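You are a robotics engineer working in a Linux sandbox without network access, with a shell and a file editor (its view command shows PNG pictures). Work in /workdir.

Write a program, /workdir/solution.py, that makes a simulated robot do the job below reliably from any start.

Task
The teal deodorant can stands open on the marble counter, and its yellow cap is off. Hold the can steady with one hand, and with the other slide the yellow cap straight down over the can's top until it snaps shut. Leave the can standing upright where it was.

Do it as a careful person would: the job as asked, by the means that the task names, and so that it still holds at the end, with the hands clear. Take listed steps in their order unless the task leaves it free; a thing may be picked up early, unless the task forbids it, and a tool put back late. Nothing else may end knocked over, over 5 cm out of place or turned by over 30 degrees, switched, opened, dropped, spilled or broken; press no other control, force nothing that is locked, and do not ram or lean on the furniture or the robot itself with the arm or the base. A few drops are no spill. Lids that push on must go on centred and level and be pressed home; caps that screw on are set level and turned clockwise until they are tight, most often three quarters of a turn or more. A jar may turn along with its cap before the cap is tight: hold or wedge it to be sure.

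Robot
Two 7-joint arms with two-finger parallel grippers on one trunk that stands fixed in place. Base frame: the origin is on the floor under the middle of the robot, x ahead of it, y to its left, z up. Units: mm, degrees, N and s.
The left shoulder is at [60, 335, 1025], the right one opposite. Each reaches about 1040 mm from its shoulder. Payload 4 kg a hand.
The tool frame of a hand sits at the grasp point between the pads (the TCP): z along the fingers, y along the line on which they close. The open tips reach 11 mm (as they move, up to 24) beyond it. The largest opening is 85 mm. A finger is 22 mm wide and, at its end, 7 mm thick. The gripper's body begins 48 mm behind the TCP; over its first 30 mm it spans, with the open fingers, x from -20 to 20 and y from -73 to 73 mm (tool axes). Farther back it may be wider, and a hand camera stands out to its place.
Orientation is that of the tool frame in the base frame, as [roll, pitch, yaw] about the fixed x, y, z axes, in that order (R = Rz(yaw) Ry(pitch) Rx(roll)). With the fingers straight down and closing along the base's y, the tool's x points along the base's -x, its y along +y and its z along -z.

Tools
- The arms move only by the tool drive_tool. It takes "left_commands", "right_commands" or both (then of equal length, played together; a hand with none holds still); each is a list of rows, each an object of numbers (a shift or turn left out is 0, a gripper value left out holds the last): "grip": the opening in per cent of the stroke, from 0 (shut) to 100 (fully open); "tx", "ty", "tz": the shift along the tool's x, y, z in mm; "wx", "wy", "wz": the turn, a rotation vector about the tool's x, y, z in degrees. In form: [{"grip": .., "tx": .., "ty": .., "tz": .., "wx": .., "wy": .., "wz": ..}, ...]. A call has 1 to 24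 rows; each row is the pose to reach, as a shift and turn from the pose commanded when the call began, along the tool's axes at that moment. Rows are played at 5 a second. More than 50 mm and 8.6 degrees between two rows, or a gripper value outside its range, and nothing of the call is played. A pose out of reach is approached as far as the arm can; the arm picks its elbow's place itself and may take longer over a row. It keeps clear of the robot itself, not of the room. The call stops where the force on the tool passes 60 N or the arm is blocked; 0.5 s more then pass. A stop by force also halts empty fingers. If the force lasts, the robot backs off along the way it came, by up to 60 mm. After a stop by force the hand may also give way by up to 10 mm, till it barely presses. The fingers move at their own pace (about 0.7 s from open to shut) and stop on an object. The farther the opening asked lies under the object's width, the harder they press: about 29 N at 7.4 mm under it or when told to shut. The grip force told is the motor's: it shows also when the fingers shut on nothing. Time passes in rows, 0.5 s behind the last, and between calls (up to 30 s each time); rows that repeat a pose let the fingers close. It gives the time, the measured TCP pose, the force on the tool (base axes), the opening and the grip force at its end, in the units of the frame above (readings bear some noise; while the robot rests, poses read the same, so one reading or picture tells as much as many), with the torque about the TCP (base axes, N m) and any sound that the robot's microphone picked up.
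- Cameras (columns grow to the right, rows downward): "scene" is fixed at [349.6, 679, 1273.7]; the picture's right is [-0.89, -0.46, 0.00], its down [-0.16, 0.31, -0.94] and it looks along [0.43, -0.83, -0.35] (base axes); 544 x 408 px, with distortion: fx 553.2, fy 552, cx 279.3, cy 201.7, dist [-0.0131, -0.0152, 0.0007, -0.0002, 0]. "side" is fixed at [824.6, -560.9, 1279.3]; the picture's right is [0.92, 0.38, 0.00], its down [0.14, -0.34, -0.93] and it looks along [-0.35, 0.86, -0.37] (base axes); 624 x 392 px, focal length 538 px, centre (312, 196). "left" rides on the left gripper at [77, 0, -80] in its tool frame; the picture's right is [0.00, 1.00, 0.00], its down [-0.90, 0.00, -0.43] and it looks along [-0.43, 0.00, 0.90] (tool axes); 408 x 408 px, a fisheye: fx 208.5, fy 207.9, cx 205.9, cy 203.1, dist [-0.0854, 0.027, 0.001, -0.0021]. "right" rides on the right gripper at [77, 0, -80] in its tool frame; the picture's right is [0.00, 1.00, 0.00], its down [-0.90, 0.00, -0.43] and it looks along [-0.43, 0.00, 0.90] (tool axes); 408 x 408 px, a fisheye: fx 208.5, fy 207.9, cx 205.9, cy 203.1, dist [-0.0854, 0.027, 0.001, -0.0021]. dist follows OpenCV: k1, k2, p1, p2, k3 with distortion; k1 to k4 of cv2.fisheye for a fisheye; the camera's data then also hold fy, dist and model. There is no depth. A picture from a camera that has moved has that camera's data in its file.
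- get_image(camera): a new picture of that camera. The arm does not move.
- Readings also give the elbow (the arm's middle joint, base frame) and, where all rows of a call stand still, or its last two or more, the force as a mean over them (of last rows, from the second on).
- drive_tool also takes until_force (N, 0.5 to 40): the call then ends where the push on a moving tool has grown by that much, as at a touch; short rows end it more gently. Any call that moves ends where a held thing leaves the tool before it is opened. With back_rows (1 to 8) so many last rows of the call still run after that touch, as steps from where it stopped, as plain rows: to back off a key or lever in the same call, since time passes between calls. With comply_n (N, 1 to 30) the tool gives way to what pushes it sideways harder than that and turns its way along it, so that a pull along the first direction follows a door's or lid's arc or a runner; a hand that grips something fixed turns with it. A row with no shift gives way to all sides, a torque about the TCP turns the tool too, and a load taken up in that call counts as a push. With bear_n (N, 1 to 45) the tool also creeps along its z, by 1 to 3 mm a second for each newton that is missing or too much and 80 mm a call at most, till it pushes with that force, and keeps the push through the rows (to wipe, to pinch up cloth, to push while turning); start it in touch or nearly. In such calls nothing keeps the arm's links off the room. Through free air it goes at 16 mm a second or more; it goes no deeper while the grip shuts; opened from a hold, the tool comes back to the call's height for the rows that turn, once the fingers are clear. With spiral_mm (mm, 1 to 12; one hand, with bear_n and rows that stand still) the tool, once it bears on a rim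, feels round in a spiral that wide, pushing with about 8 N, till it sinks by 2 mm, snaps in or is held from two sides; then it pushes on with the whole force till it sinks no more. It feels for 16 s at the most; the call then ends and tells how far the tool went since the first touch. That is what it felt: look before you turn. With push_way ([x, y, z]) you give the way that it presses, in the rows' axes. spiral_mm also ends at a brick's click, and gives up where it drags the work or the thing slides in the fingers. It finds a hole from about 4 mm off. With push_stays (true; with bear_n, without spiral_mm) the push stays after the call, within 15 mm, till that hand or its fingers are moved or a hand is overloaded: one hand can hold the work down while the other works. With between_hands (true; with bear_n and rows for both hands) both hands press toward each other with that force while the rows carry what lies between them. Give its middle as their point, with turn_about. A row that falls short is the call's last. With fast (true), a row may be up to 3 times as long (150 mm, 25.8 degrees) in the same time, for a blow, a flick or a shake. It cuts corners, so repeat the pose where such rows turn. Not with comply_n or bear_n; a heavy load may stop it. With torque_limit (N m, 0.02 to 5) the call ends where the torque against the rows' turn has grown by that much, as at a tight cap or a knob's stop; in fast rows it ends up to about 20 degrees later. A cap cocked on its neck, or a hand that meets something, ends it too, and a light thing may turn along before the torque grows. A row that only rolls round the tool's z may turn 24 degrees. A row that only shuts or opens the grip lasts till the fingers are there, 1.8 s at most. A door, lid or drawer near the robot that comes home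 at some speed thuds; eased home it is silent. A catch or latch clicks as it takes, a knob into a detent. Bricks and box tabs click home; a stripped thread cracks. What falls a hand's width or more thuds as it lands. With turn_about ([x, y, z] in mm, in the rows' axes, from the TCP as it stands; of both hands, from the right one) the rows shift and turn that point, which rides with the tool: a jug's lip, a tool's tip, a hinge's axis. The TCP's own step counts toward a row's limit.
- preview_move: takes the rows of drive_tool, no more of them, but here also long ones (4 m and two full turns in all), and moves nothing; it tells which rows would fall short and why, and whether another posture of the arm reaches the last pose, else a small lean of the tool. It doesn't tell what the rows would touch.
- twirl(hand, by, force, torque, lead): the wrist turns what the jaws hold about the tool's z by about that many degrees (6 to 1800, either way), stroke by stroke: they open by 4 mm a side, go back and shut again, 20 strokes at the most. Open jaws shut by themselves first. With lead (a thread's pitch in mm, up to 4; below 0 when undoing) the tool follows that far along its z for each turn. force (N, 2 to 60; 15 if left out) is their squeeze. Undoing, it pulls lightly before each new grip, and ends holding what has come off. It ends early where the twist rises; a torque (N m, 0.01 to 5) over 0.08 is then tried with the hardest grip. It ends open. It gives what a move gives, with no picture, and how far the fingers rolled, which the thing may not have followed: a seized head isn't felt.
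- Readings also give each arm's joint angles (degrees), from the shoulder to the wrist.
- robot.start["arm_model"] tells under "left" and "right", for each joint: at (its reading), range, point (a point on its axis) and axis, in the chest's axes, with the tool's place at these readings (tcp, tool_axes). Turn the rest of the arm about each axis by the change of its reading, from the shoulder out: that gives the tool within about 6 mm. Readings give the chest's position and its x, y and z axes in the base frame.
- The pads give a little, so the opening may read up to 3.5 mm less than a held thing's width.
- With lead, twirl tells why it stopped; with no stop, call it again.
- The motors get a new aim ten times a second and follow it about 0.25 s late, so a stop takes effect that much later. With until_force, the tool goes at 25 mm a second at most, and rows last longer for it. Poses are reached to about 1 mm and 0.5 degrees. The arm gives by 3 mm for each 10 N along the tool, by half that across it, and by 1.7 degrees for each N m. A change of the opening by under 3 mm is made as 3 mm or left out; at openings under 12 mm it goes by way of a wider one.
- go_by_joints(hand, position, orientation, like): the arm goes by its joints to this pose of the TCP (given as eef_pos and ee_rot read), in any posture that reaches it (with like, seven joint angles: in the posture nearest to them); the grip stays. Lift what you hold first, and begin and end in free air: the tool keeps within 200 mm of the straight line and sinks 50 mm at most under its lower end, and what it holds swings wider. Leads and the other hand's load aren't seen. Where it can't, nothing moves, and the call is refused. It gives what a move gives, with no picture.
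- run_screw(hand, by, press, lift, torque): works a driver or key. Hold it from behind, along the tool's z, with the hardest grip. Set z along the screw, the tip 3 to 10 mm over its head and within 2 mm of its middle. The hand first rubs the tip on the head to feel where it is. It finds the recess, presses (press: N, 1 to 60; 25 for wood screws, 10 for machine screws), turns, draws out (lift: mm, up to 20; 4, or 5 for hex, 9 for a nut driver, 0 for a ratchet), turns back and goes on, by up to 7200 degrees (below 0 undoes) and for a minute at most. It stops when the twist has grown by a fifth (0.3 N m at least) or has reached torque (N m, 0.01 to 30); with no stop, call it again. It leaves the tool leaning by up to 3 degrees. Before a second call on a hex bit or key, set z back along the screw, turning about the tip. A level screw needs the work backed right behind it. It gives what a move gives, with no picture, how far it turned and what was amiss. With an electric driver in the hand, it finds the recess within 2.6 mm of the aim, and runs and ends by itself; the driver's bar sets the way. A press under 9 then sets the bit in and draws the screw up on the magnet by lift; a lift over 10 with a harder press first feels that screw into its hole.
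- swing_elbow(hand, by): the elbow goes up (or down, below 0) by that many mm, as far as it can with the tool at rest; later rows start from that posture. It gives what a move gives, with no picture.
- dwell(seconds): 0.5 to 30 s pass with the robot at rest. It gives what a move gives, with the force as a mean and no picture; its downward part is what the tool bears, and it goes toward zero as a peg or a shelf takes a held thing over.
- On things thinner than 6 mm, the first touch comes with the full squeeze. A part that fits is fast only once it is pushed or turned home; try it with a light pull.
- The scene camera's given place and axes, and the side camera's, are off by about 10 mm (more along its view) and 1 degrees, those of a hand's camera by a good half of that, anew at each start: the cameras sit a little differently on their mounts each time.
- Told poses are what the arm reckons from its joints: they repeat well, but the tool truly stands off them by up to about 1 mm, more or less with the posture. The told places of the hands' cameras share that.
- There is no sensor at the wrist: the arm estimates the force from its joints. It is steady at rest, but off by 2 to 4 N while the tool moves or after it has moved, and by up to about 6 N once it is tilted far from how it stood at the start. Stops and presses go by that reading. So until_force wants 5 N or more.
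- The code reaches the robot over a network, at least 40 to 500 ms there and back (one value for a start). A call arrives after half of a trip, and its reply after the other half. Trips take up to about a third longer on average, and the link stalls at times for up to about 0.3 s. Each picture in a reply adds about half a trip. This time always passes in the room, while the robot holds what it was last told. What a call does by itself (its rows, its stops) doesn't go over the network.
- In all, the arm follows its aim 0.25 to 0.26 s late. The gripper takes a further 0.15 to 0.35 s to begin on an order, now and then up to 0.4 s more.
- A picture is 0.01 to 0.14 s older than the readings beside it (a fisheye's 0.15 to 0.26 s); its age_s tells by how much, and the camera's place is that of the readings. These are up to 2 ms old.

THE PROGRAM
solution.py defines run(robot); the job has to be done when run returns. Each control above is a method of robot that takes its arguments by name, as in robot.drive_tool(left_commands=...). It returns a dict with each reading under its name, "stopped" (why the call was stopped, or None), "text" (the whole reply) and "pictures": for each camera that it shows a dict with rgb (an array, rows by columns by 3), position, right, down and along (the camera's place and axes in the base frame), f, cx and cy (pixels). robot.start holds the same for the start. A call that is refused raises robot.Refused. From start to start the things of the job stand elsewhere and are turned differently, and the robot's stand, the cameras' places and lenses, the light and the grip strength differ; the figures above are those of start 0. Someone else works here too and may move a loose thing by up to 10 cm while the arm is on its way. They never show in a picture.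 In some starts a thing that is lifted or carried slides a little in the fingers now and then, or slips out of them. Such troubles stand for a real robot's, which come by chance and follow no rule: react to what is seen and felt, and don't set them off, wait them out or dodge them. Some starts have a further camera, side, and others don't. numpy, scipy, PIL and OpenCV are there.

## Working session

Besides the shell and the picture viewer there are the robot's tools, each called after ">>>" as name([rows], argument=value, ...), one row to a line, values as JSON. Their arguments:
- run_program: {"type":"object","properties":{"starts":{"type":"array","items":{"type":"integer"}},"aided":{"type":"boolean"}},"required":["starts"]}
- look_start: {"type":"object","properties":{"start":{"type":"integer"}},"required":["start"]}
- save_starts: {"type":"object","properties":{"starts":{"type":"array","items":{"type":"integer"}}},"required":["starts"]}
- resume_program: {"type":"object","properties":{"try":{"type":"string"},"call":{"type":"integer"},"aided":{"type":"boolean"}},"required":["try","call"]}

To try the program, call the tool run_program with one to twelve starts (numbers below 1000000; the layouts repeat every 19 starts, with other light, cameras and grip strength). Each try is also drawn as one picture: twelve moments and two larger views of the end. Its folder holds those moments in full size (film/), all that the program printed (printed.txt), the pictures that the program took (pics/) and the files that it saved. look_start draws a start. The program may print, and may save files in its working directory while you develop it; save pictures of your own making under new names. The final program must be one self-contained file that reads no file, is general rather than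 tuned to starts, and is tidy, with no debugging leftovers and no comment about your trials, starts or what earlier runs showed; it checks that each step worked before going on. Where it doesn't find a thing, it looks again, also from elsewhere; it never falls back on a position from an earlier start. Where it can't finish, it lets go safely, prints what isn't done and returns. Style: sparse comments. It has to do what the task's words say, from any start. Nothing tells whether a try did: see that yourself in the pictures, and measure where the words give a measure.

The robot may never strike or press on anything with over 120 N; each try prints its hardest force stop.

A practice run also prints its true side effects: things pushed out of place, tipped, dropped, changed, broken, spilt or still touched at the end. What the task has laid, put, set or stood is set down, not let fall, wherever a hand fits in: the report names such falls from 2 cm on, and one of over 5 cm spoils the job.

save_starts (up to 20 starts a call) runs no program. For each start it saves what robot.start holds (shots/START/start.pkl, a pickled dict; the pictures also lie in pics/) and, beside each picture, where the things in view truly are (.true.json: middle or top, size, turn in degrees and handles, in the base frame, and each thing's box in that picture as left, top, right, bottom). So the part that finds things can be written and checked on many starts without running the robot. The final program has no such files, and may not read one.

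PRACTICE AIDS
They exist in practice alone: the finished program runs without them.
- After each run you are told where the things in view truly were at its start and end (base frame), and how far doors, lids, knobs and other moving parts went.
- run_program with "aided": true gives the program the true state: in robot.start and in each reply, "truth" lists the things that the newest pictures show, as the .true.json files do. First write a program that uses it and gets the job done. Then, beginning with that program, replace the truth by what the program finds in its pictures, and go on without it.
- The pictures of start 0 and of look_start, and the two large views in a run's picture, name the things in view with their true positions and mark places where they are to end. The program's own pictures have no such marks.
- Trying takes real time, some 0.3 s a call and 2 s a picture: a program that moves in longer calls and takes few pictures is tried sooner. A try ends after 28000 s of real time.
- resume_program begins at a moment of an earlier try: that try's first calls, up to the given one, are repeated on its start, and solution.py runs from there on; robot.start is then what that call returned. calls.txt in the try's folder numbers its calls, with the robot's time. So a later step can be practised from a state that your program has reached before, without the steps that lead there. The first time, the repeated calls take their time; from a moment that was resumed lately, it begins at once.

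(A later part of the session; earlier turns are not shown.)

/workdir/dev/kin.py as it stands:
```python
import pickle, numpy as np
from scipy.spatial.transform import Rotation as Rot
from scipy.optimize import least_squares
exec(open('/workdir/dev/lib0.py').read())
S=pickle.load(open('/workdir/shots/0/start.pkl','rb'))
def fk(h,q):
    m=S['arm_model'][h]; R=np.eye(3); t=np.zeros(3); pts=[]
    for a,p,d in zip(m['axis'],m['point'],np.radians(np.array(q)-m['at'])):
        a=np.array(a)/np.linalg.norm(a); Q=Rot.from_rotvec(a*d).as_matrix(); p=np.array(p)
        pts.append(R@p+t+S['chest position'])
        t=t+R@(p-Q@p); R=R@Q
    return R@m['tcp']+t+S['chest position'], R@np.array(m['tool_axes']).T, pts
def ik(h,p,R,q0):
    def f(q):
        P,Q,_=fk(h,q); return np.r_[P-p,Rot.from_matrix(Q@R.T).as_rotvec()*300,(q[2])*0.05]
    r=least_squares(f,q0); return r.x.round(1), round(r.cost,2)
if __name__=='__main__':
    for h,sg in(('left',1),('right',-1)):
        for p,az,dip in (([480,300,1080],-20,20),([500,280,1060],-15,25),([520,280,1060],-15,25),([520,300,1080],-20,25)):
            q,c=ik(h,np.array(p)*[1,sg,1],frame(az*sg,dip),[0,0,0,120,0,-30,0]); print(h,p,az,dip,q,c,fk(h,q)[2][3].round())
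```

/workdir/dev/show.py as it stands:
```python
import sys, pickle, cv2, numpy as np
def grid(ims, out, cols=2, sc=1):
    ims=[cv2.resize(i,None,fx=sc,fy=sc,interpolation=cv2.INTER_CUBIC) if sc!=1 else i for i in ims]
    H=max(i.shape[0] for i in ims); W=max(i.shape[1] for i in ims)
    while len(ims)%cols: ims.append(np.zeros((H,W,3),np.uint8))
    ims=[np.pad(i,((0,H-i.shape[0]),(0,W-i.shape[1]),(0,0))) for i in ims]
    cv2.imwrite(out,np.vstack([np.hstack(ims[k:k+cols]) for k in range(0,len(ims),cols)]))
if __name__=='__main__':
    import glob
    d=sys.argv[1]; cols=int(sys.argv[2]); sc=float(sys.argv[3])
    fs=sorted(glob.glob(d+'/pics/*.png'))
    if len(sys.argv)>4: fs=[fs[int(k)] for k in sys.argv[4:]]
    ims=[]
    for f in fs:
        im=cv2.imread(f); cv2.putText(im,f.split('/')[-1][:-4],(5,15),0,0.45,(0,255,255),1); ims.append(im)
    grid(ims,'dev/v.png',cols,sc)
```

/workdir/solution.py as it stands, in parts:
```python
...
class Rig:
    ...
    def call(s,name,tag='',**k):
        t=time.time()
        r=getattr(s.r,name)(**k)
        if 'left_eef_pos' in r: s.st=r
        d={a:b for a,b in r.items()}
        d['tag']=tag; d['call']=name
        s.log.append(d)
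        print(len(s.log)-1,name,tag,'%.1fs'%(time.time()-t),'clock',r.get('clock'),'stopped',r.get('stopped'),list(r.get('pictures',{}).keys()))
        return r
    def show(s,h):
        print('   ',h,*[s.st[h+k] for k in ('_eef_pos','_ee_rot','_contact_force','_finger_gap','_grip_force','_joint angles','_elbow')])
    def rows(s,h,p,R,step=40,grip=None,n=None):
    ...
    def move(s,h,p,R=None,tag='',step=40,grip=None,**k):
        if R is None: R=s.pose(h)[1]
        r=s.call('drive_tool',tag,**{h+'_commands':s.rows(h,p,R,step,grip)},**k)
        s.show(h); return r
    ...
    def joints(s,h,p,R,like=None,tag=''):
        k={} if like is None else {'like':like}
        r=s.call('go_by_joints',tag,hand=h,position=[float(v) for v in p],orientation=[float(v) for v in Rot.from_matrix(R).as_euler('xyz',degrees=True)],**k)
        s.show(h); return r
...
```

View /workdir/dev/v.png

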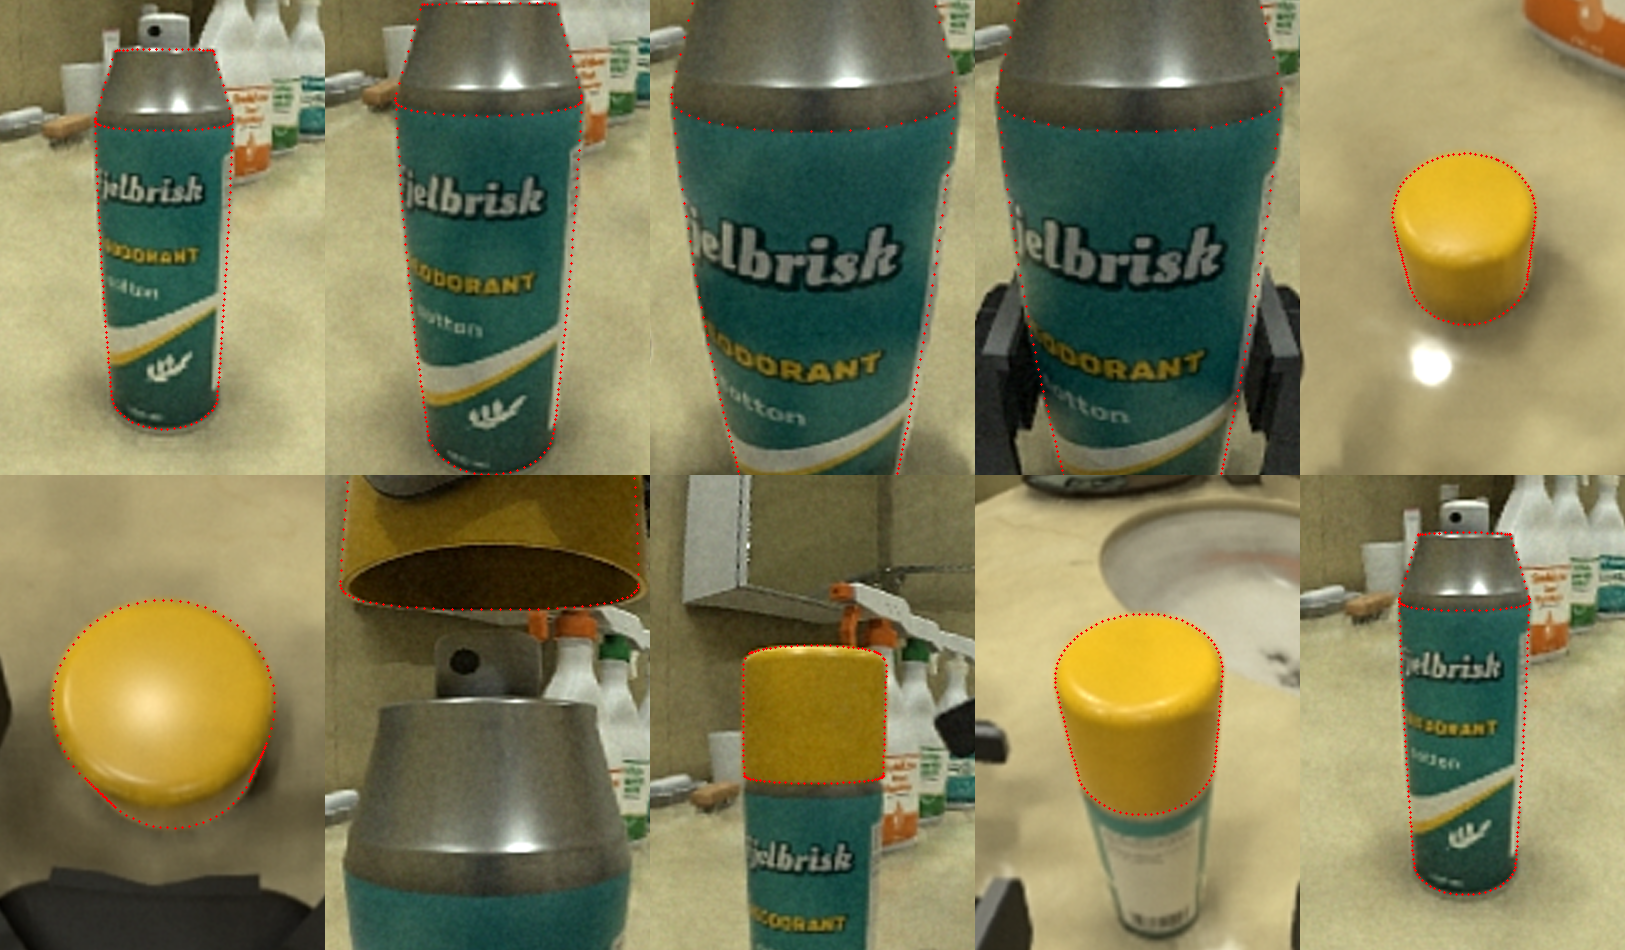

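```bash
cd /workdir/dev; cat > vision.py <<'E'
"""Hold the deodorant can with one hand and snap its cap on with the other."""
import cv2
import numpy as np
from scipy import ndimage
from scipy.spatial.transform import Rotation

UP = np.array([0.0, 0.0, 1.0])
FLAT = np.array([1.0, 1.0, 0.0])

COUNTER = 800.0
WORK_X = (480.0, 1000.0)
WORK_Y = (-520.0, 520.0)

# Shapes are (radius, height) profiles over the can's foot and the cap's rim.
CAN_RADIUS = 22.6
CAN_HEIGHT = 154.0
CAN_PROFILE = ((CAN_RADIUS, 2.5), (CAN_RADIUS, 120.5), (15.8, 141.5))
LABEL_TOP = 117.5
PALE_PANEL = (12.0, 106.0)
CAP_RADIUS = 23.0
CAP_HEIGHT = 43.0
CAP_PROFILE = ((CAP_RADIUS, 0.0), (CAP_RADIUS, 38.5), (22.4, 40.7), (20.9, 42.4), (18.7, CAP_HEIGHT))
SEAT = 122.5


def unit(v):
    return v / np.linalg.norm(v, axis=-1, keepdims=True)


def turn(rotvec):
    return Rotation.from_rotvec(rotvec).as_matrix()


def ramp(value, zero, one):
    return np.clip((value - zero) / (one - zero), 0.0, 1.0)


def rings(profile, count=72):
    angle = np.linspace(0, 2 * np.pi, count, endpoint=False)
    return np.vstack([np.c_[r * np.cos(angle), r * np.sin(angle), np.full(count, z)] for r, z in profile])


def counter_grid(x_range, y_range, step):
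    x, y = np.meshgrid(np.arange(*x_range, step), np.arange(*y_range, step), indexing="ij")
    return np.stack([x, y, np.full(x.shape, COUNTER)], axis=-1)


# ---------------------------------------------------------------- pictures

class View:
    """A fisheye picture of a hand camera, with colours measured against the counter's."""

    def __init__(self, picture, shift=0.0, white=None):
        self.rgb = picture["rgb"].astype(np.float32)
        self.position = np.asarray(picture["position"], float) + shift
        self.axes = np.array([picture[key] for key in ("right", "down", "along")], float)
        self.focal = np.array([picture["f"], picture.get("fy", picture["f"])])
        self.centre = np.array([picture["cx"], picture["cy"]])
        self.dist = np.asarray(picture["dist"], float)[:4]
        self.white = self.counter_colour() if white is None else white
        self.colour = cv2.GaussianBlur(self.rgb, (0, 0), 0.7) / self.white
        r, g, b = np.moveaxis(self.colour + 0.03, 2, 0)
        light, tint = self.colour.mean(2), np.abs(np.log(r / g))
        self.yellow = ramp(b / g, 0.68, 0.5) * ramp(r / g, 1.9, 1.65) * ramp(r / g, 0.85, 0.95) * ramp(g, 0.08, 0.14)
        self.teal = ramp(r / g, 0.92, 0.7) * ramp(b / g, 0.85, 1.0) * ramp(b / g, 1.9, 1.6)
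        self.dark = ramp(light, 0.68, 0.42)
        self.grey = ramp(tint, 0.18, 0.08) * ramp(light, 0.95, 0.72) * ramp(light, 0.15, 0.3)
        self.bare = ramp(tint, 0.15, 0.06) * ramp(light, 0.45, 0.65)

    def counter_colour(self):
        pixels = self.project(counter_grid((600, 820), (-400, 400), 10.0).reshape(-1, 3))
        u, v = np.rint(pixels[self.inside(pixels)]).astype(int).T
        colours = self.rgb[v, u]
        light = colours.sum(1)
        return np.median(colours[light >= np.median(light)], axis=0).astype(np.float32)

    def bend(self, angle):
        return angle * np.polyval([*self.dist[::-1], 1.0], angle ** 2)

    def project(self, points):
        p = (points - self.position) @ self.axes.T
        across = np.maximum(np.hypot(p[..., 0], p[..., 1]), 1e-6)
        angle = np.minimum(np.arctan2(across, p[..., 2]), 1.5)
        return p[..., :2] * (self.bend(angle) / across)[..., None] * self.focal + self.centre

    def on_level(self, pixel, height):
        """The point at this height that the pixel shows."""
        p = (np.asarray(pixel) - self.centre) / self.focal
        across = max(np.hypot(*p), 1e-6)
        table = np.linspace(0, 1.5, 200)
        angle = np.interp(across, self.bend(table), table)
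        ray = np.r_[p / across * np.sin(angle), np.cos(angle)] @ self.axes
        return self.position + ray * (height - self.position[2]) / min(ray[2], -1e-3)

    def inside(self, pixels, margin=3):
        size = np.array(self.rgb.shape[1::-1])
        in_circle = np.linalg.norm((pixels - self.centre) / self.focal, axis=-1) < 1.02
        return in_circle & (pixels >= margin).all(-1) & (pixels < size - margin).all(-1)

    def mean(self, image, points):
        pixels = self.project(points)
        return (sample(image, pixels) * self.inside(pixels)).mean(-1)


def sample(image, pixels):
    if image.ndim == 3:
        return np.stack([sample(image[..., k], pixels) for k in range(3)], axis=-1)
    return ndimage.map_coordinates(image, [pixels[..., 1], pixels[..., 0]], order=1, mode="nearest")


def outline(points, eye, spacing):
    """Points along the outline of a convex body seen from eye, each with the outline's direction."""
    ahead = unit(points.mean(0) - eye)
    side = unit(np.cross(ahead, np.eye(3)[np.argmin(np.abs(ahead))]))
    rays = points - eye
    flat = np.c_[rays @ side, rays @ np.cross(ahead, side)] / (rays @ ahead)[:, None]
    hull = points[cv2.convexHull(1000 * flat.astype(np.float32), returnPoints=False).ravel()]
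    hull = np.vstack([hull, hull[:1]])
    steps = np.diff(hull, axis=0)
    length = np.r_[0, np.cumsum(np.linalg.norm(steps, axis=1))]
    at = np.arange(0, length[-1], spacing)
    edge = np.searchsorted(length, at, side="right") - 1
    along = unit(steps[edge])
    return hull[edge] + (at - length[edge])[:, None] * along, along


def find_edges(view, inner, points, along, reach):
    """Near each outline point, the steepest change of colour that has the map inner on its inside."""
    pixels = view.project(points)
    tangent = unit(view.project(points + 0.5 * along) - pixels)
    normal = np.c_[tangent[:, 1], -tangent[:, 0]]
    offsets = np.arange(-reach - 3, reach + 3.01, 0.5)
    line = pixels[:, None] + offsets[:, None] * normal[:, None]
    colour = sum(sample(view.colour, line + k * tangent[:, None]) for k in (-1, 0, 1)) / 3
    step = np.linalg.norm(colour[:, 3:-7] - colour[:, 7:-3], axis=2)
    before, peak, after = step[:, :-2], step[:, 1:-1], step[:, 2:]
    kind = sample(inner, line)
    score = peak * ((peak >= before) & (peak > after)) * ramp(kind[:, 1:-11] - kind[:, 11:-1], -0.15, 0.35)
    offsets = offsets[6:-6]
    best = np.argmax(np.sqrt(score) * (1 - 0.4 * (offsets / reach) ** 2), axis=1)
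    before, peak, after, score = (a[np.arange(len(best)), best] for a in (before, peak, after, score))
    fine = np.clip(0.25 * (after - before) / np.maximum(2 * peak - before - after, 1e-6), -0.5, 0.5)
    found = pixels + (offsets[best] + fine)[:, None] * normal
    return found, normal, ramp(score, 0.03, 0.14) * view.inside(found)


def fit_outline(view, shape, origin, axes, freedom, reaches=(8, 6, 4, 3, 2, 2)):
    """Move a body till its outline lies on the picture's edges.

    shape(eye) gives (inner map, points, directions) for each part of the outline; freedom is the
    expected error of the shift (mm) and the turn (radians). Both are in the body's axes.
    Returns the origin, the axes and the share of the outline that has found its edge.
    """
    freedom = np.asarray(freedom, float)
    change = np.zeros(6)

    def place(c):
        return origin + axes @ (c[:3] * freedom[:3]), axes @ turn(c[3:] * freedom[3:])

    for reach in reaches:
        at, frame = place(change)
        parts = [(points, *find_edges(view, inner, at + points @ frame.T, along @ frame.T, reach))
                 for inner, points, along in shape((view.position - at) @ frame) if len(points)]
        points, found, normal, trust = map(np.concatenate, zip(*parts))
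        seen = view.inside(found)
        if seen.sum() < 10:
            return origin, axes, 0.0

        def misfit(c):
            at, frame = place(c)
            return ((view.project(at + points @ frame.T) - found) * normal).sum(1)

        for _ in range(4):
            error = misfit(change)
            slope = np.stack([(misfit(change + 1e-3 * e) - error) / 1e-3 for e in np.eye(6)], axis=1)
            weight = 0.4 * trust / (1 + (error / (0.35 * reach)) ** 2) ** 2
            change -= np.linalg.solve(slope.T * weight @ slope + np.eye(6), slope.T @ (weight * error) + change)
    return (*place(change), ((np.abs(misfit(change)) < 1.2) & (trust > 0.3))[seen].mean())


def can_shape(view, lowest=-np.inf, highest=np.inf):
    """The can's outline, without the stretch where its label may be as pale as the counter."""
    body = rings(CAN_PROFILE)
    label = rings([(CAN_RADIUS, LABEL_TOP)], 60)

    def shape(eye):
        points, along = outline(body, eye, 1.5)
        z = points[:, 2]
        foot = (z > lowest) & (z < PALE_PANEL[0])
        band = (z > PALE_PANEL[1]) & (z <= LABEL_TOP)
        shoulder = (z > LABEL_TOP) & (z < highest)
        near = label[label[:, :2] @ eye[:2] > 1.5 * CAN_RADIUS ** 2]
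        return [(view.dark, points[foot | shoulder], along[foot | shoulder]),
                (view.teal, np.r_[points[band], near], np.r_[along[band], unit(np.cross(UP, near))])]
    return shape


def cap_shape(view, lowest=-np.inf, highest=np.inf):
    body = rings(CAP_PROFILE)

    def shape(eye):
        points, along = outline(body, eye, 1.5)
        keep = (points[:, 2] > lowest) & (points[:, 2] < highest)
        return [(view.yellow, points[keep], along[keep])]
    return shape


def camera_offset(pictures, position, axes):
    """How far the camera sits off its told place (tool axes), from the open fingertips in its pictures.

    position and axes are the tool's at the last picture.
    """
    view = View(pictures[-1])
    light = np.max([View(picture, white=view.white).colour.mean(2) for picture in pictures], axis=0)
    view.colour = np.dstack([light] * 3) / 3
    dark = ramp(light, 0.7, 0.2)
    tips = [np.array([[x, side * y, z] for x in (-9.6, 9.6) for y in (42.5, 50.2) for z in (-26, 11)])
            for side in (1, -1)]

    def shape(eye):
        parts = []
        for tip in tips:
            points, along = outline(tip, eye, 1.0)
            free = points[:, 2] > np.where(points[:, 0] > 0, 6, -20)
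            parts.append((dark, points[free], along[free]))
        return parts

    fits = [fit_outline(view, shape, position + axes @ guess, axes, (6, 6, 8, 0, 0, 0), (16, 10, 6, 4, 3, 2))
            for guess in np.vstack([np.zeros(3), 9 * np.eye(3), -9 * np.eye(3)])]
    seen_at, _, share = max(fits, key=lambda fit: fit[2])
    return (position - seen_at) @ axes if share > 0.7 else None


def merge(sightings):
    """One place on the counter from (view, place) pairs; a view is surer across its line of sight than along it."""
    total, weighted = np.zeros((2, 2)), np.zeros(2)
    for view, place in sightings:
        distance = np.linalg.norm(place - view.position)
        along = unit((place - view.position)[:2])
        across = np.array([-along[1], along[0]])
        weight = (np.outer(along, along) / (0.5 + 0.016 * distance) ** 2
                  + np.outer(across, across) / (0.007 * distance) ** 2)
        total += weight
        weighted += weight @ place[:2]
    return np.r_[np.linalg.solve(total, weighted), COUNTER]


def can_likeness(view, feet):
    """How much the picture looks like the can standing at each of these places, from 0 to 1."""
    towards = unit((view.position - feet) * FLAT)[..., None, :]
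    across = np.cross(UP, towards)

    def mean(image, angles, heights, radius=CAN_RADIUS):
        angle, height = (a.reshape(-1, 1) for a in np.meshgrid(np.radians(angles), heights))
        return view.mean(image, feet[..., None, :] + height * UP
                         + radius * (np.cos(angle) * towards + np.sin(angle) * across))

    front = (-45, -15, 15, 45)
    foot = mean(np.maximum(view.dark, 0.7 * view.yellow), front, (7,))
    band = mean(view.teal, front, (111,))
    shoulder = mean(view.grey, (-35, 0, 35), (128, 136), 19)
    flanks = np.maximum(*(mean(view.teal, (side,), (60, 85, 111), 34) for side in (-90, 90)))
    ground = mean(np.maximum(view.bare, view.yellow), (-90, -45, 0, 45, 90), (0,), 40)
    return foot * band * shoulder * (1 - flanks) * ground ** 2


def fit_can(view, foot, spread=15.0, **part):
    foot, _, share = fit_outline(view, can_shape(view, **part), foot, np.eye(3), (spread, spread, 1.5, 0.007, 0.007, 0))
    return foot, share


def find_can(views):
    """The place of the open can, or None."""
    feet = counter_grid(WORK_X, WORK_Y, 4.0)
    maps = [can_likeness(view, feet) for view in views]
    agreed = sum(ndimage.maximum_filter(likeness, 7) + 0.1 * likeness for likeness in maps)
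    if agreed.max() < 0.35:
        return None
    near = np.linalg.norm(feet - feet.reshape(-1, 3)[agreed.argmax()], axis=-1) < 25
    sightings = []
    for view, likeness in zip(views, maps):
        likeness = (likeness * near) ** 4
        if likeness.max() > 0.2 ** 4:
            foot, share = fit_can(view, np.tensordot(likeness, feet, 2) / likeness.sum())
            if share > 0.4:
                sightings.append((view, foot))
    return merge(sightings) if sightings else None


def yellow_patches(view):
    """Yellow patches of the cap's size, as (how well it matches, place on the counter)."""
    _, _, stats, centres = cv2.connectedComponentsWithStats((view.yellow > 0.5).astype(np.uint8))
    found = []
    for area, centre in zip(stats[1:, cv2.CC_STAT_AREA], centres[1:]):
        place = view.on_level(centre, COUNTER + CAP_HEIGHT / 2) * FLAT + COUNTER * UP
        if area > 25 and WORK_X[0] < place[0] < WORK_X[1] and WORK_Y[0] < place[1] < WORK_Y[1]:
            whole = cv2.contourArea(cv2.convexHull(view.project(place + rings(CAP_PROFILE, 24)).astype(np.float32)))
            found.append((min(area / whole, whole / area), place))
    return found


def find_cap(views):
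    """The place of the cap on the counter, or None."""
    found = []
    for view in views:
        for match, place in yellow_patches(view):
            if match > 0.5:
                rim, _, share = fit_outline(view, cap_shape(view), place, np.eye(3), (15, 15, 1.5, 0.007, 0.007, 0))
                if share > 0.55:
                    found.append((match * share, view, rim))
    if not found:
        return None
    best = max(found, key=lambda f: f[0])[2]
    return merge([(view, rim) for _, view, rim in found if np.linalg.norm(rim - best) < 25])
E
cat > motion.py <<'E'


# ---------------------------------------------------------------- hands

WRIST = 309.0  # from the TCP back to the wrist's centre
STROKE = 85.0
CLEAR = COUNTER + 210.0  # at this height a hand, with the cap in it, passes over the can
CAP_GRASP, CAP_DIP = 27.0, 22.0
CAN_GRASP, CAN_DIP = 58.0, 5.0
SPREAD = 92.0  # between the headings of the two hands at the can
SQUEEZE = 34.0
HELD_GAP = (41.0, 52.0)


class Trouble(Exception):
    """A step has not worked."""


def frame(heading, dip, roll=0.0):
    """Tool axes with the fingers towards heading and dip degrees below level, the camera on top."""
    level = np.array([[0.0, 0.0, 1.0], [0.0, -1.0, 0.0], [1.0, 0.0, 0.0]])
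    return Rotation.from_euler("ZYX", [heading, dip, roll], degrees=True).as_matrix() @ level


def ahead(heading):
    return frame(heading, 0.0)[:, 2]


def hover(place, heading):
    """A pose behind and above a place, from which the hand sees it and comes down to it."""
    return place * FLAT - 150 * ahead(heading) + CLEAR * UP, frame(heading, CAP_DIP)


class Hand:
    def __init__(self, job, name):
        self.job, self.name = job, name
        self.side = 1 if name == "left" else -1
        self.shoulder = np.array([60.0, 335.0 * self.side, 1025.0])
        self.offset = np.zeros(3)
        self.white = None

    def reading(self, key):
        return np.array(self.job.readings[f"{self.name}_{key}"], float)

    @property
    def position(self):
        return self.reading("eef_pos")

    @property
    def axes(self):
        return Rotation.from_euler("xyz", self.reading("ee_rot"), degrees=True).as_matrix()

    @property
    def holds(self):
        return HELD_GAP[0] < self.reading("finger_gap") < HELD_GAP[1]

    def drive(self, rows, **options):
        return self.job.call("drive_tool", **{f"{self.name}_commands": rows}, **options)

    def rows_to(self, position, axes, step):
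        shift = (position - self.position) @ self.axes
        twist = Rotation.from_matrix(self.axes.T @ axes).as_rotvec(degrees=True)
        count = min(24, int(1.6 * max(np.linalg.norm(shift) / step, np.linalg.norm(twist) / 7.0)) + 1)
        parts = (1 - np.cos(np.pi * np.arange(1, count + 1) / count)) / 2
        return [dict(zip(("tx", "ty", "tz", "wx", "wy", "wz"), map(float, np.r_[shift, twist] * part)))
                for part in parts]

    def move(self, position, axes=None, step=40.0):
        """Go in a straight line through free air."""
        axes = self.axes if axes is None else axes
        for _ in range(3):
            reply = self.drive(self.rows_to(position, axes, step))
            off = np.linalg.norm(self.position - position)
            if off < 1.5 and Rotation.from_matrix(self.axes.T @ axes).magnitude() < 0.015:
                return
            if reply["stopped"]:
                break
        if reply["stopped"] or off > 4:
            raise Trouble(f"the {self.name} hand fell {off:.0f} mm short ({reply['stopped']})")

    def shift(self, by, step=10.0, **options):
        return self.drive(self.rows_to(self.position + by, self.axes, step), **options)

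    def rise(self):
        if self.position[2] < CLEAR - 5:
            self.move(self.position * FLAT + CLEAR * UP)

    def grip(self, opening):
        self.drive([{"grip": 100.0 * opening / STROKE}] * 3)

    def picture(self):
        return self.job.robot.get_image(camera=self.name)["pictures"][self.name]

    def look(self):
        return View(self.picture(), self.axes @ self.offset, self.white)

    def lookout(self):
        return np.array([540.0, 330.0 * self.side, 1060.0]), frame(-40.0 * self.side, 20.0)

    def unfold(self):
        """Swing from the start's posture to the lookout, the camera on top."""
        midway = np.array([640.0, 400.0 * self.side, 1130.0]), frame(12.0 * self.side, 38.0, 108.0 * self.side)
        for (position, axes), like in ((midway, [-10, 15, -5, 104, 48, 15, 55]),
                                       (self.lookout(), [-40, 19, -5, 126, 93, -63, -42])):
            orientation = Rotation.from_matrix(axes).as_euler("xyz", degrees=True)
            try:
                self.job.call("go_by_joints", hand=self.name, position=position.tolist(),
                              orientation=orientation.tolist(), like=like)
            except self.job.robot.Refused:
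                print("refused", self.name, like)
                continue
        self.move(*self.lookout())

    def calibrate(self, earlier):
        picture = self.picture()
        self.white = View(picture).white
        offset = camera_offset([earlier, picture], self.position, self.axes)
        print(self.name, "camera", offset)
        if offset is not None:
            self.offset = offset

    def strain(self, position, heading, dip):
        """How ill a pose suits this arm; from about 10 on it is out of reach."""
        wrist = position - WRIST * frame(heading, dip)[:, 2]
        reach = np.linalg.norm(wrist - self.shoulder)
        natural = np.degrees(np.arctan2(*(position - self.shoulder)[1::-1]))
        outward = abs(wrist[1] - 150 * ahead(heading)[1])
        return ((max(reach - 620, 0) / 55) ** 4 + (max(outward - 500, 0) / 60) ** 2
                + ((heading - natural) / 50) ** 2 + (max(abs(heading) - 50, 0) / 20) ** 2)


def room_beside(place, heading, obstacle):
    """The gap between the can and an open hand that comes to place along heading."""
    back = np.linspace(-20, 450, 95)
    half_width = np.interp(back, (-20, 5, 40), (52, 56, 75))
    behind, aside = -(obstacle - place) @ ahead(heading), abs((obstacle - place) @ ahead(heading + 90))
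    return np.hypot(back - behind, np.maximum(aside - half_width, 0)).min() - CAN_RADIUS


def plan_pick(hand, cap, can):
    """The cost and the heading of the best way for this hand to take the cap."""
    return min((hand.strain(cap + CAP_GRASP * UP, heading, CAP_DIP)
                + (max(35 - room_beside(cap, heading, can), 0) / 13) ** 3, heading) for heading in range(-85, 86, 5))


def plan_meeting(capper, holder, can):
    """The cost and the two headings of the best way for the hands to meet at the can."""
    headings = [(-capper.side * angle, capper.side * (SPREAD - angle)) for angle in range(0, 91, 3)]
    return min((capper.strain(can * FLAT + CLEAR * UP, over, CAP_DIP)
                + holder.strain(can + CAN_GRASP * UP, beside, CAN_DIP), over, beside) for over, beside in headings)


# ---------------------------------------------------------------- the job

class Job:
    def __init__(self, robot):
        self.robot, self.readings = robot, robot.start
        self.hands = self.holder, self.capper = Hand(self, "left"), Hand(self, "right")
        self.can = self.cap = None
        self.carried = None
        self.snapped = False

    def call(self, control, **arguments):
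        self.readings = getattr(self.robot, control)(**arguments)
        self.snapped |= any(line.startswith("heard") and "snap" in line for line in self.readings["text"].splitlines())
        return self.readings

    def observe(self):
        """Look with both hands; tells whether the things are still where they were."""
        views = [hand.look() for hand in self.hands]
        can = find_can(views)
        cap = self.cap if self.carried else find_cap(views)
        print("can", can, "cap", cap)
        if can is None or cap is None:
            raise Trouble("the can isn't in sight" if can is None else "the cap isn't in sight")
        same = self.can is not None and max(np.linalg.norm(can - self.can), np.linalg.norm(cap - self.cap)) < 15
        self.can, self.cap = can, cap
        return same

    def close_in(self, hand, grasp, axes):
        """Come to grasp() along the fingers, looking on the way; gives up if something has been moved."""
        for back in (100.0, 50.0):
            hand.move(grasp() - back * axes[:, 2], axes, 30.0)
            if not self.observe():
                hand.rise()
                return False
        hand.move(grasp(), axes, 15.0)
        return True

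    def take_cap(self):
        for _ in range(6):
            capper, holder = min((self.hands[::-1], self.hands), key=lambda pair: (
                plan_pick(pair[0], self.cap, self.can)[0] + plan_meeting(*pair, self.can)[0]))
            if capper is not self.capper:
                self.capper.move(*self.capper.lookout())
            self.capper, self.holder = capper, holder
            cost, heading = plan_pick(capper, self.cap, self.can)
            print("pick", capper.name, heading, round(cost, 1))
            capper.move(*hover(self.cap, heading))
            if self.observe() and self.close_in(capper, lambda: self.cap + CAP_GRASP * UP, frame(heading, CAP_DIP)):
                break
        else:
            raise Trouble("the cap doesn't stay in place")
        capper.look()
        capper.grip(SQUEEZE)
        if not capper.holds:
            raise Trouble("the fingers have missed the cap")
        capper.look()
        self.carried = ((capper.position * FLAT + COUNTER * UP - capper.position) @ capper.axes,
                        capper.axes.T @ frame(heading, 90.0) @ np.diag([1.0, -1.0, -1.0]))
        capper.rise()
        capper.look()

    def hold_can(self):
        capper, holder = self.capper, self.holder
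        for _ in range(6):
            cost, over, beside = plan_meeting(capper, holder, self.can)
            print("meet", over, beside, round(cost, 1))
            capper.move(*hover(self.can, over))
            holder.move(*hover(self.can, beside))
            if self.observe() and self.close_in(holder, lambda: self.can + CAN_GRASP * UP, frame(beside, CAN_DIP)):
                break
        else:
            raise Trouble("the can doesn't stay in place")
        holder.look()
        holder.grip(SQUEEZE)
        if not holder.holds:
            raise Trouble("the fingers have missed the can")
        sightings = []
        for hand in self.hands:
            view = hand.look()
            foot, share = fit_can(view, self.can, 4.0, lowest=50.0)
            print("held", hand.name, foot, round(share, 2))
            if share > 0.4:
                sightings.append((view, foot))
        if sightings:
            self.can = merge(sightings)

    def cap_pose(self):
        rim, axes = self.carried
        return self.capper.position + self.capper.axes @ rim, self.capper.axes @ axes

    def carry_to(self, height, step):
        """Bring the cap's rim level and onto the can's axis, this high over the can's foot."""
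        rim, axes = self.cap_pose()
        tool = Rotation.align_vectors(UP, axes[:, 2])[0].as_matrix() @ self.capper.axes
        self.capper.move(self.can + height * UP - tool @ self.carried[0], tool, step)

    def sight_cap(self):
        self.capper.look()
        view = self.holder.look()
        rim, axes, share = fit_outline(view, cap_shape(view, highest=16.0), *self.cap_pose(), (6, 2, 6, 0.01, 0.15, 0),
                                       (16, 12, 8, 6, 4, 3, 2))
        print("rim", rim - self.can, axes[:, 2] * 57.3, round(share, 2), "gap", self.capper.reading("finger_gap"))
        if share < 0.4 or not self.capper.holds:
            raise Trouble("the cap isn't in the fingers as it should be")
        self.carried = (rim - self.capper.position) @ self.capper.axes, self.capper.axes.T @ axes

    def put_cap_on(self):
        capper = self.capper
        self.carry_to(CAN_HEIGHT + 16, 25.0)
        self.sight_cap()
        self.carry_to(CAN_HEIGHT + 3, 10.0)
        self.sight_cap()
        self.carry_to(SEAT + 12, 6.0)
        start, told = capper.position[2], 0.0
        idle = capper.reading("contact_force")[2]
        for by in [9.0] + [3.0] * 12:
            capper.shift(-by * UP, 3.0)
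            told += by
            print("press", round(told), round(start - capper.position[2], 1), capper.reading("contact_force"), self.snapped)
            if self.snapped or capper.reading("contact_force")[2] - idle > 26:
                break
        self.holder.look()
        capper.shift(max(told - (start - capper.position[2]) - 1, 0) * UP, 4.0)

    def let_go(self):
        for hand, opening in ((self.capper, 68.0), (self.holder, STROKE)):
            hand.grip(opening)
            hand.move(hand.position - 100 * unit(hand.axes[:, 2] * FLAT), step=25.0)
        for hand in self.hands:
            hand.look()

    def work(self):
        for hand in self.hands:
            hand.unfold()
        for hand in self.hands:
            hand.calibrate(self.robot.start["pictures"][hand.name])
        self.observe()
        self.take_cap()
        self.hold_can()
        self.put_cap_on()
        self.let_go()


def run(robot):
    try:
        Job(robot).work()
    except Trouble as trouble:
        print("Not done:", trouble)
E
cat > logger.py <<'E'


import pickle, inspect, builtins, traceback
np.set_printoptions(precision=1, suppress=True, linewidth=200)
_run = run
_lines = []
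def print(*a):
    _lines.append(" ".join(map(str, a)))

class _Spy:
    def __init__(s, r):
        s.r = r; s.start = r.start; s.Refused = r.Refused
        s.log = [dict(r.start, tag="start", call="start")]
    def __getattr__(s, name):
        def f(**k):
            tag = ">".join(fr.function for fr in inspect.stack(0)[1:8][::-1] if fr.function not in ("call", "drive", "picture", "<listcomp>", "run", "work", "<module>", "main"))
            r = getattr(s.r, name)(**k)
            s.log.append(dict(r, tag=tag, call=name, args=k))
            _lines.append(f"   #{len(s.log)-1} {name} {tag} {r.get('clock','')} {r.get('stopped') or ''} " + " ".join(l for l in r["text"].splitlines() if l.startswith("heard")))
            return r
        return f

def run(robot):
    spy = _Spy(robot)
    try:
        _run(spy)
    except BaseException:
        _lines.append(traceback.format_exc()); raise
    finally:
        pickle.dump(spy.log, open("log.pkl", "wb"))
        open("notes.txt", "w").write("\n".join(_lines) + "\n")
        builtins.print([l for l in _lines if not l.startswith("   #")][-1][:150])
E
cat > mk.sh <<'E'
#!/bin/bash
cd /workdir/dev; if [ "$1" = final ]; then cat vision.py motion.py > ../solution.py; else cat vision.py motion.py logger.py > ../solution.py; fi
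E
chmod +x mk.sh; ./mk.sh; python3 - <<'E'
import sys; sys.path.insert(0,'/workdir')
from solution import *
from builtins import print
import kin
for h,sg in(('left',1),('right',-1)):
    print(kin.ik(h,np.array([640,400*sg,1130]),frame(12*sg,38,108*sg),[-10,15,-5,104,48,15,55]), frame(12*sg,38,108*sg)[:,0]*100)
print(frame(30,90)@np.diag([1,-1,-1.])*100)
L,R=Hand(None,'left'),Hand(None,'right')
for s,can,cap in ((0,(733,214),(710,-80)),(1,(671,-112),(760,-80)),(2,(802,63),(810,-80)),(7,(733,41),(710,-80)),(10,(873,79),(810,-30)),(11,(602,23),(710,-130)),(12,(833,-86),(760,-30)),(13,(595,301),(710,-30)),(16,(843,264),(760,-80))):
    can=np.r_[can,800.];cap=np.r_[cap,800.]
    print(s,*[(a.name,np.round(plan_pick(a,cap,can),1),np.round(plan_meeting(a,b,can),1)) for a,b in((R,L),(L,R))])
E
```

```text
(array([ -3.4,   7.1,  -0. , 105.6,  23.8,  16.9,  79.9]), np.float64(0.0)) [  1.2 -97.  -24.4]
(array([ -3.5,   7.1,  -0. , 105.6,  23.7,  16.9,  79.9]), np.float64(0.0)) [  1.2  97.  -24.4]
[[ 86.6 -50.   -0. ]
 [ 50.   86.6  -0. ]
 [  0.    0.  100. ]]
0 ('right', array([ 0., 20.]), array([  0.4,  54. , -38. ])) ('left', array([  0., -35.]), array([  0.4, -39. ,  53. ]))
1 ('right', array([ 39.9, -55. ]), array([  0.3,  42. , -50. ])) ('left', array([  5., -75.]), array([  0.3, -51. ,  41. ]))
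2 ('right', array([ 0., 20.]), array([  0.4,  51. , -41. ])) ('left', array([  0., -20.]), array([  0.4, -42. ,  50. ]))
7 ('right', array([ 0., 20.]), array([  0.3,  48. , -44. ])) ('left', array([  0.1, -15. ]), array([  0.3, -42. ,  50. ]))
10 ('right', array([ 0., 20.]), array([  0.6,  42. , -50. ])) ('left', array([  0., -25.]), array([  0.5, -48. ,  44. ]))
11 ('right', array([ 0., 20.]), array([  0.2,  48. , -44. ])) ('left', array([  0.3, -10. ]), array([  0.2, -45. ,  47. ]))
12 ('right', array([0.3, 0. ]), array([  0.4,  42. , -50. ])) ('left', array([  0., -30.]), array([  0.4, -51. ,  41. ]))
13 ('right', array([ 0., 25.]), array([  0.9,  63. , -29. ])) ('left', array([  0., -30.]), array([  0.8, -30. ,  62. ]))
16 ('right', array([ 0., 20.]), array([ 10.6,  45. , -47. ])) ('left', array([  0., -30.]), array([  6.3, -45. ,  47. ]))
```

```bash
cd /workdir/dev; python3 - <<'E'
s=open('motion.py').read()
s=s.replace("np.array([640.0, 400.0 * self.side, 1130.0]), frame(12.0 * self.side, 38.0, 108.0 * self.side)","np.array([680.0, 430.0 * self.side, 1125.0]), frame(16.0 * self.side, 35.0, 108.0 * self.side)")
s=s.replace("plan_pick(pair[0], self.cap, self.can)[0] + plan_meeting(*pair, self.can)[0]))","plan_pick(pair[0], self.cap, self.can)[0] + plan_meeting(*pair, self.can)[0]\n                + 0.5 * (pair[0] is not self.capper)))")
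open('motion.py','w').write(s)
E
./mk.sh
```

```text
(no output)
```

>>> run_program(starts=[0,1,16], aided=true)

```text
start 0: the program ran to its end; ended at 109 s after 62 calls; force stops 0; side effects: none; picture: runs/008_start0/film.png
truly, at the start (base frame, mm): deodorant can middle [733.0, 214.0, 877.0], turned -165.0 degrees; lid middle [710.0, -80.0, 821.0], turned -90.0 degrees; rust remover trigger middle [883.0, -49.0, 1025.0], turned to -0.0 degrees (shut 0.0, open 20.0)
truly, at the end (base frame, mm): deodorant can middle [734.0, 215.0, 877.0], turned -164.0 degrees; lid middle [734.0, 215.0, 944.0], turned -56.0 degrees; rust remover trigger middle [883.0, -49.0, 1025.0], turned to -0.0 degrees (shut 0.0, open 20.0); rust remover middle [875.0, -85.0, 935.0], turned -102.0 degrees; surface cleaner trigger middle [911.0, -185.0, 1025.0], turned to -0.0 degrees (shut 0.0, open 20.0); surface cleaner middle [900.0, -220.0, 935.0], turned -108.0 degrees; left towel ring middle [754.0, 644.0, 657.0], turned to 0.0 degrees (shut 0.0, open 90.0)
truly, parts that move: rust remover trigger turns from 0 (shut) to 20 (open) degrees: -0 at the start, -0 to -0 on the way, -0 at the end; glass cleaner trigger turns from 0 (shut) to 20 (open) degrees: -0 at the start, -0 to -0 on the way, -0 at the end; basin downlight switch turns from -5 (shut) to 5 (open) degrees: 5 at the start, 5 to 5 on the way, 5 at the end; surface cleaner trigger turns from 0 (shut) to 20 (open) degrees: -0 at the start, -0 to -0 on the way, -0 at the end; room lights switch turns from -5 (shut) to 5 (open) degrees: 5 at the start, 5 to 5 on the way, 5 at the end; top drawer unit drawer slides from 0 (shut) to 333 (open) mm: 0 at the start, 0 to 0 on the way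, 0 at the end; second drawer unit drawer slides from 0 (shut) to 333 (open) mm: 0 at the start, 0 to 0 on the way, 0 at the end; left towel ring turns from 0 (shut) to 90 (open) degrees: 0 at the start, 0 to 0 on the way, 0 at the end
press 24 11.5 [-2.1 -3.9  9.6] True

start 1: the program ran to its end; ended at 92 s after 63 calls; force stops 0; side effects: none; picture: runs/008_start1/film.png
truly, at the start (base frame, mm): deodorant can middle [671.0, -112.0, 877.0], turned 54.0 degrees
truly, at the end (base frame, mm): deodorant can middle [671.0, -112.0, 877.0], turned 54.0 degrees; lid middle [671.0, -112.0, 944.0], turned -66.0 degrees; top drawer unit drawer middle [782.0, -262.0, 657.0], slid to 0.0 (shut 0.0, open 333.0); rust remover middle [925.0, -85.0, 935.0], turned -102.0 degrees; rust remover trigger middle [933.0, -49.0, 1025.0], turned to -0.0 degrees (shut 0.0, open 20.0); surface cleaner middle [950.0, -220.0, 935.0], turned -108.0 degrees; surface cleaner trigger middle [961.0, -185.0, 1025.0], turned to -0.0 degrees (shut 0.0, open 20.0); glass cleaner middle [950.0, -360.0, 935.0], turned -122.0 degrees; second drawer unit drawer middle [782.0, -262.0, 499.0], slid to 0.0 (shut 0.0, open 333.0); glass cleaner trigger middle [969.0, -329.0, 1025.0], turned to -0.0 degrees (shut 0.0, open 20.0)
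truly, parts that move: glass cleaner trigger turns from 0 (shut) to 20 (open) degrees: -0 at the start, -0 to -0 on the way, -0 at the end; basin downlight switch turns from -5 (shut) to 5 (open) degrees: 5 at the start, 5 to 5 on the way, 5 at the end; room lights switch turns from -5 (shut) to 5 (open) degrees: 5 at the start, 5 to 5 on the way, 5 at the end; surface cleaner trigger turns from 0 (shut) to 20 (open) degrees: -0 at the start, -0 to -0 on the way, -0 at the end; rust remover trigger turns from 0 (shut) to 20 (open) degrees: -0 at the start, -0 to -0 on the way, -0 at the end; top drawer unit drawer slides from 0 (shut) to 333 (open) mm: 0 at the start, 0 to 0 on the way, 0 at the end; second drawer unit drawer slides from 0 (shut) to 333 (open) mm: 0 at the start, 0 to 0 on the way, 0 at the end
press 21 9.9 [-3.6 -0.1 11.4] True

start 16: the program ran to its end; ended at 35 s after 18 calls; force stops 0; side effects: none; picture: runs/008_start16/film.png
truly, at the start (base frame, mm): deodorant can middle [843.0, 264.0, 877.0], turned 107.0 degrees
truly, at the end (base frame, mm): deodorant can middle [843.0, 264.0, 877.0], turned 107.0 degrees; lid middle [760.0, -80.0, 821.0], turned -90.0 degrees; rust remover middle [925.0, -85.0, 935.0], turned -102.0 degrees; rust remover trigger middle [933.0, -49.0, 1025.0], turned to -0.0 degrees (shut 0.0, open 20.0); top drawer unit drawer middle [782.0, -263.0, 657.0], slid to 0.0 (shut 0.0, open 333.0); surface cleaner middle [950.0, -220.0, 935.0], turned -108.0 degrees; surface cleaner trigger middle [961.0, -185.0, 1025.0], turned to -0.0 degrees (shut 0.0, open 20.0); sponge middle [1070.0, -130.0, 816.0]; glass cleaner middle [950.0, -360.0, 935.0], turned -122.0 degrees; glass cleaner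 trigger middle [969.0, -329.0, 1025.0], turned to -0.0 degrees (shut 0.0, open 20.0); second drawer unit drawer middle [782.0, -263.0, 499.0], slid to 0.0 (shut 0.0, open 333.0)
truly, parts that move: glass cleaner trigger turns from 0 (shut) to 20 (open) degrees: -0 at the start, -0 to -0 on the way, -0 at the end; surface cleaner trigger turns from 0 (shut) to 20 (open) degrees: -0 at the start, -0 to -0 on the way, -0 at the end; room lights switch turns from -5 (shut) to 5 (open) degrees: 5 at the start, 5 to 5 on the way, 5 at the end; rust remover trigger turns from 0 (shut) to 20 (open) degrees: -0 at the start, -0 to -0 on the way, -0 at the end; top drawer unit drawer slides from 0 (shut) to 333 (open) mm: 0 at the start, 0 to 0 on the way, 0 at the end; second drawer unit drawer slides from 0 (shut) to 333 (open) mm: 0 at the start, 0 to 0 on the way, 0 at the end
Not done: the can isn't in sight
```

```bash
cd /workdir; cat runs/008_start0/notes.txt; cat runs/008_start16/notes.txt; grep -v '#' runs/008_start1/notes.txt; python3 dev/show.py runs/008_start16 4 1
```

```text
   #1 go_by_joints _run_code>unfold 6.0  
   #2 go_by_joints _run_code>unfold 11.9  
   #3 drive_tool unfold>move 13.3  
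   #4 go_by_joints _run_code>unfold 18.8  
   #5 go_by_joints _run_code>unfold 24.6  
   #6 drive_tool unfold>move 25.9  
   #7 get_image _run_code>calibrate   
left camera [-4.1  2.3 -6.8]
   #8 get_image _run_code>calibrate   
right camera [ 1.3  5.8 -7.8]
   #9 get_image observe>look   
   #10 get_image observe>look   
can [732.1 217.  800. ] cap [711.1 -75.4 800. ]
pick right 20 0.0
   #11 drive_tool take_cap>move 33.4  
   #12 drive_tool take_cap>move 34.6  
   #13 get_image take_cap>observe>look   
   #14 get_image take_cap>observe>look   
can [732.6 216.9 800. ] cap [711.8 -76.6 800. ]
   #15 drive_tool take_cap>close_in>move 39.6  
   #16 get_image take_cap>close_in>observe>look   
   #17 get_image take_cap>close_in>observe>look   
can [732.8 216.8 800. ] cap [711.7 -77.4 800. ]
   #18 drive_tool take_cap>close_in>move 43.2  
   #19 get_image take_cap>close_in>observe>look   
   #20 get_image take_cap>close_in>observe>look   
can [733.  217.1 800. ] cap [711.3 -78.1 800. ]
   #21 drive_tool take_cap>close_in>move 47.5  
   #22 get_image take_cap>look   
   #23 drive_tool take_cap>grip 50.4  
   #24 get_image take_cap>look   
   #25 drive_tool take_cap>rise>move 53.6  
   #26 get_image take_cap>look   
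meet 54 -38.0 0.4
   #27 drive_tool hold_can>move 56.9  
   #28 drive_tool hold_can>move 59.5  
   #29 get_image hold_can>observe>look   
   #30 get_image hold_can>observe>look   
can [732.3 216.  800. ] cap [711.3 -78.1 800. ]
   #31 drive_tool hold_can>close_in>move 65.0  
   #32 get_image hold_can>close_in>observe>look   
   #33 get_image hold_can>close_in>observe>look   
can [732.7 215.  800. ] cap [711.3 -78.1 800. ]
   #34 drive_tool hold_can>close_in>move 68.5  
   #35 get_image hold_can>close_in>observe>look   
   #36 get_image hold_can>close_in>observe>look   
can [732.4 214.8 800. ] cap [711.3 -78.1 800. ]
   #37 drive_tool hold_can>close_in>move 72.8  
   #38 get_image hold_can>look   
   #39 drive_tool hold_can>grip 76.0  
   #40 get_image hold_can>look   
held left [734.7 213.1 800.9] 0.68
   #41 get_image hold_can>look   
held right [733.5 217.4 800.1] 0.66
   #42 drive_tool put_cap_on>carry_to>move 80.3  
   #43 get_image put_cap_on>sight_cap>look   
   #44 get_image put_cap_on>sight_cap>look   
rim [ -0.6  -1.  171.8] [-0.3 -0.6 57.3] 0.96 gap 45.2
   #45 drive_tool put_cap_on>carry_to>move 83.4  
   #46 get_image put_cap_on>sight_cap>look   
   #47 get_image put_cap_on>sight_cap>look   
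rim [ -0.2   0.2 156.4] [ 0.8  0.4 57.3] 0.75 gap 46.8
   #48 drive_tool put_cap_on>carry_to>move 87.0  
   #49 drive_tool put_cap_on>shift 89.0  
press 9 9.5 [ 1.6 -3.9 -1.1] False
   #50 drive_tool put_cap_on>shift 90.3  
press 12 10.0 [ 0.2 -4.2  1.7] False
   #51 drive_tool put_cap_on>shift 91.7  
press 15 10.4 [-0.4 -4.7  4.3] False
   #52 drive_tool put_cap_on>shift 93.0  
press 18 10.6 [ 0.  -4.1  6.4] False
   #53 drive_tool put_cap_on>shift 94.5  
press 21 10.8 [-0.3 -3.8  8.9] False
   #54 drive_tool put_cap_on>shift 95.8  heard: snap
press 24 11.5 [-2.1 -3.9  9.6] True
   #55 get_image put_cap_on>look   
   #56 drive_tool put_cap_on>shift 98.5  
   #57 drive_tool let_go>grip 100.9  
   #58 drive_tool let_go>move 103.2  
   #59 drive_tool let_go>grip 105.5  
   #60 drive_tool let_go>move 107.9  
   #61 get_image let_go>look   
   #62 get_image let_go>look   
   #1 go_by_joints _run_code>unfold 6.3  
   #2 go_by_joints _run_code>unfold 11.8  
   #3 drive_tool unfold>move 12.6  
   #4 go_by_joints _run_code>unfold 17.8  
   #5 go_by_joints _run_code>unfold 23.4  
   #6 drive_tool unfold>move 24.2  
   #7 get_image _run_code>calibrate   
left camera [10.2  0.4 -2.8]
   #8 get_image _run_code>calibrate   
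right camera None
   #9 get_image observe>look   
   #10 get_image observe>look   
can [848.2 263.9 800. ] cap [760.3 -74.8 800. ]
   #11 drive_tool take_cap>move 27.1  
pick left -30 0.0
   #12 drive_tool take_cap>move 30.6  
   #13 drive_tool take_cap>move 31.4  
   #14 get_image take_cap>observe>look   
   #15 get_image take_cap>observe>look   
can [841.8 265.4 800. ] cap [759.  -77.1 800. ]
   #16 drive_tool take_cap>close_in>move 34.9  
   #17 get_image take_cap>close_in>observe>look   
   #18 get_image take_cap>close_in>observe>look   
can None cap [758.8 -78.5 800. ]
Not done: the can isn't in sight
left camera [1.4 1.6 3.7]
right camera [ 2.5 -1.  -8.4]
can [ 673.9 -111.2  800. ] cap [763.3 -79.8 800. ]
pick left -75 5.1
can [ 672.3 -112.5  800. ] cap [760.5 -81.7 800. ]
can [ 671.6 -113.6  800. ] cap [760.2 -81.9 800. ]
can [ 671.2 -113.8  800. ] cap [759.8 -81.7 800. ]
meet -51 41.0 0.3
can [ 671.8 -112.5  800. ] cap [759.8 -81.7 800. ]
can [ 671.9 -111.7  800. ] cap [759.8 -81.7 800. ]
can [ 671.5 -111.6  800. ] cap [759.8 -81.7 800. ]
held left [ 672.9 -114.1  800.1] 0.79
held right [ 672.1 -111.3  800.9] 0.55
rim [  0.3   0.4 171.9] [ 0.2 -0.5 57.3] 0.98 gap 45.1
rim [ -0.3  -0.2 157.4] [-0.3  0.5 57.3] 0.84 gap 46.3
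press 9 8.4 [-0.1 -1.8 -1.3] False
press 12 8.6 [-1.4 -1.2  2.7] False
press 15 8.7 [-1.8 -1.4  5.8] False
press 18 8.9 [-2.5 -0.8  8.7] False
press 21 9.9 [-3.6 -0.1 11.4] True
```

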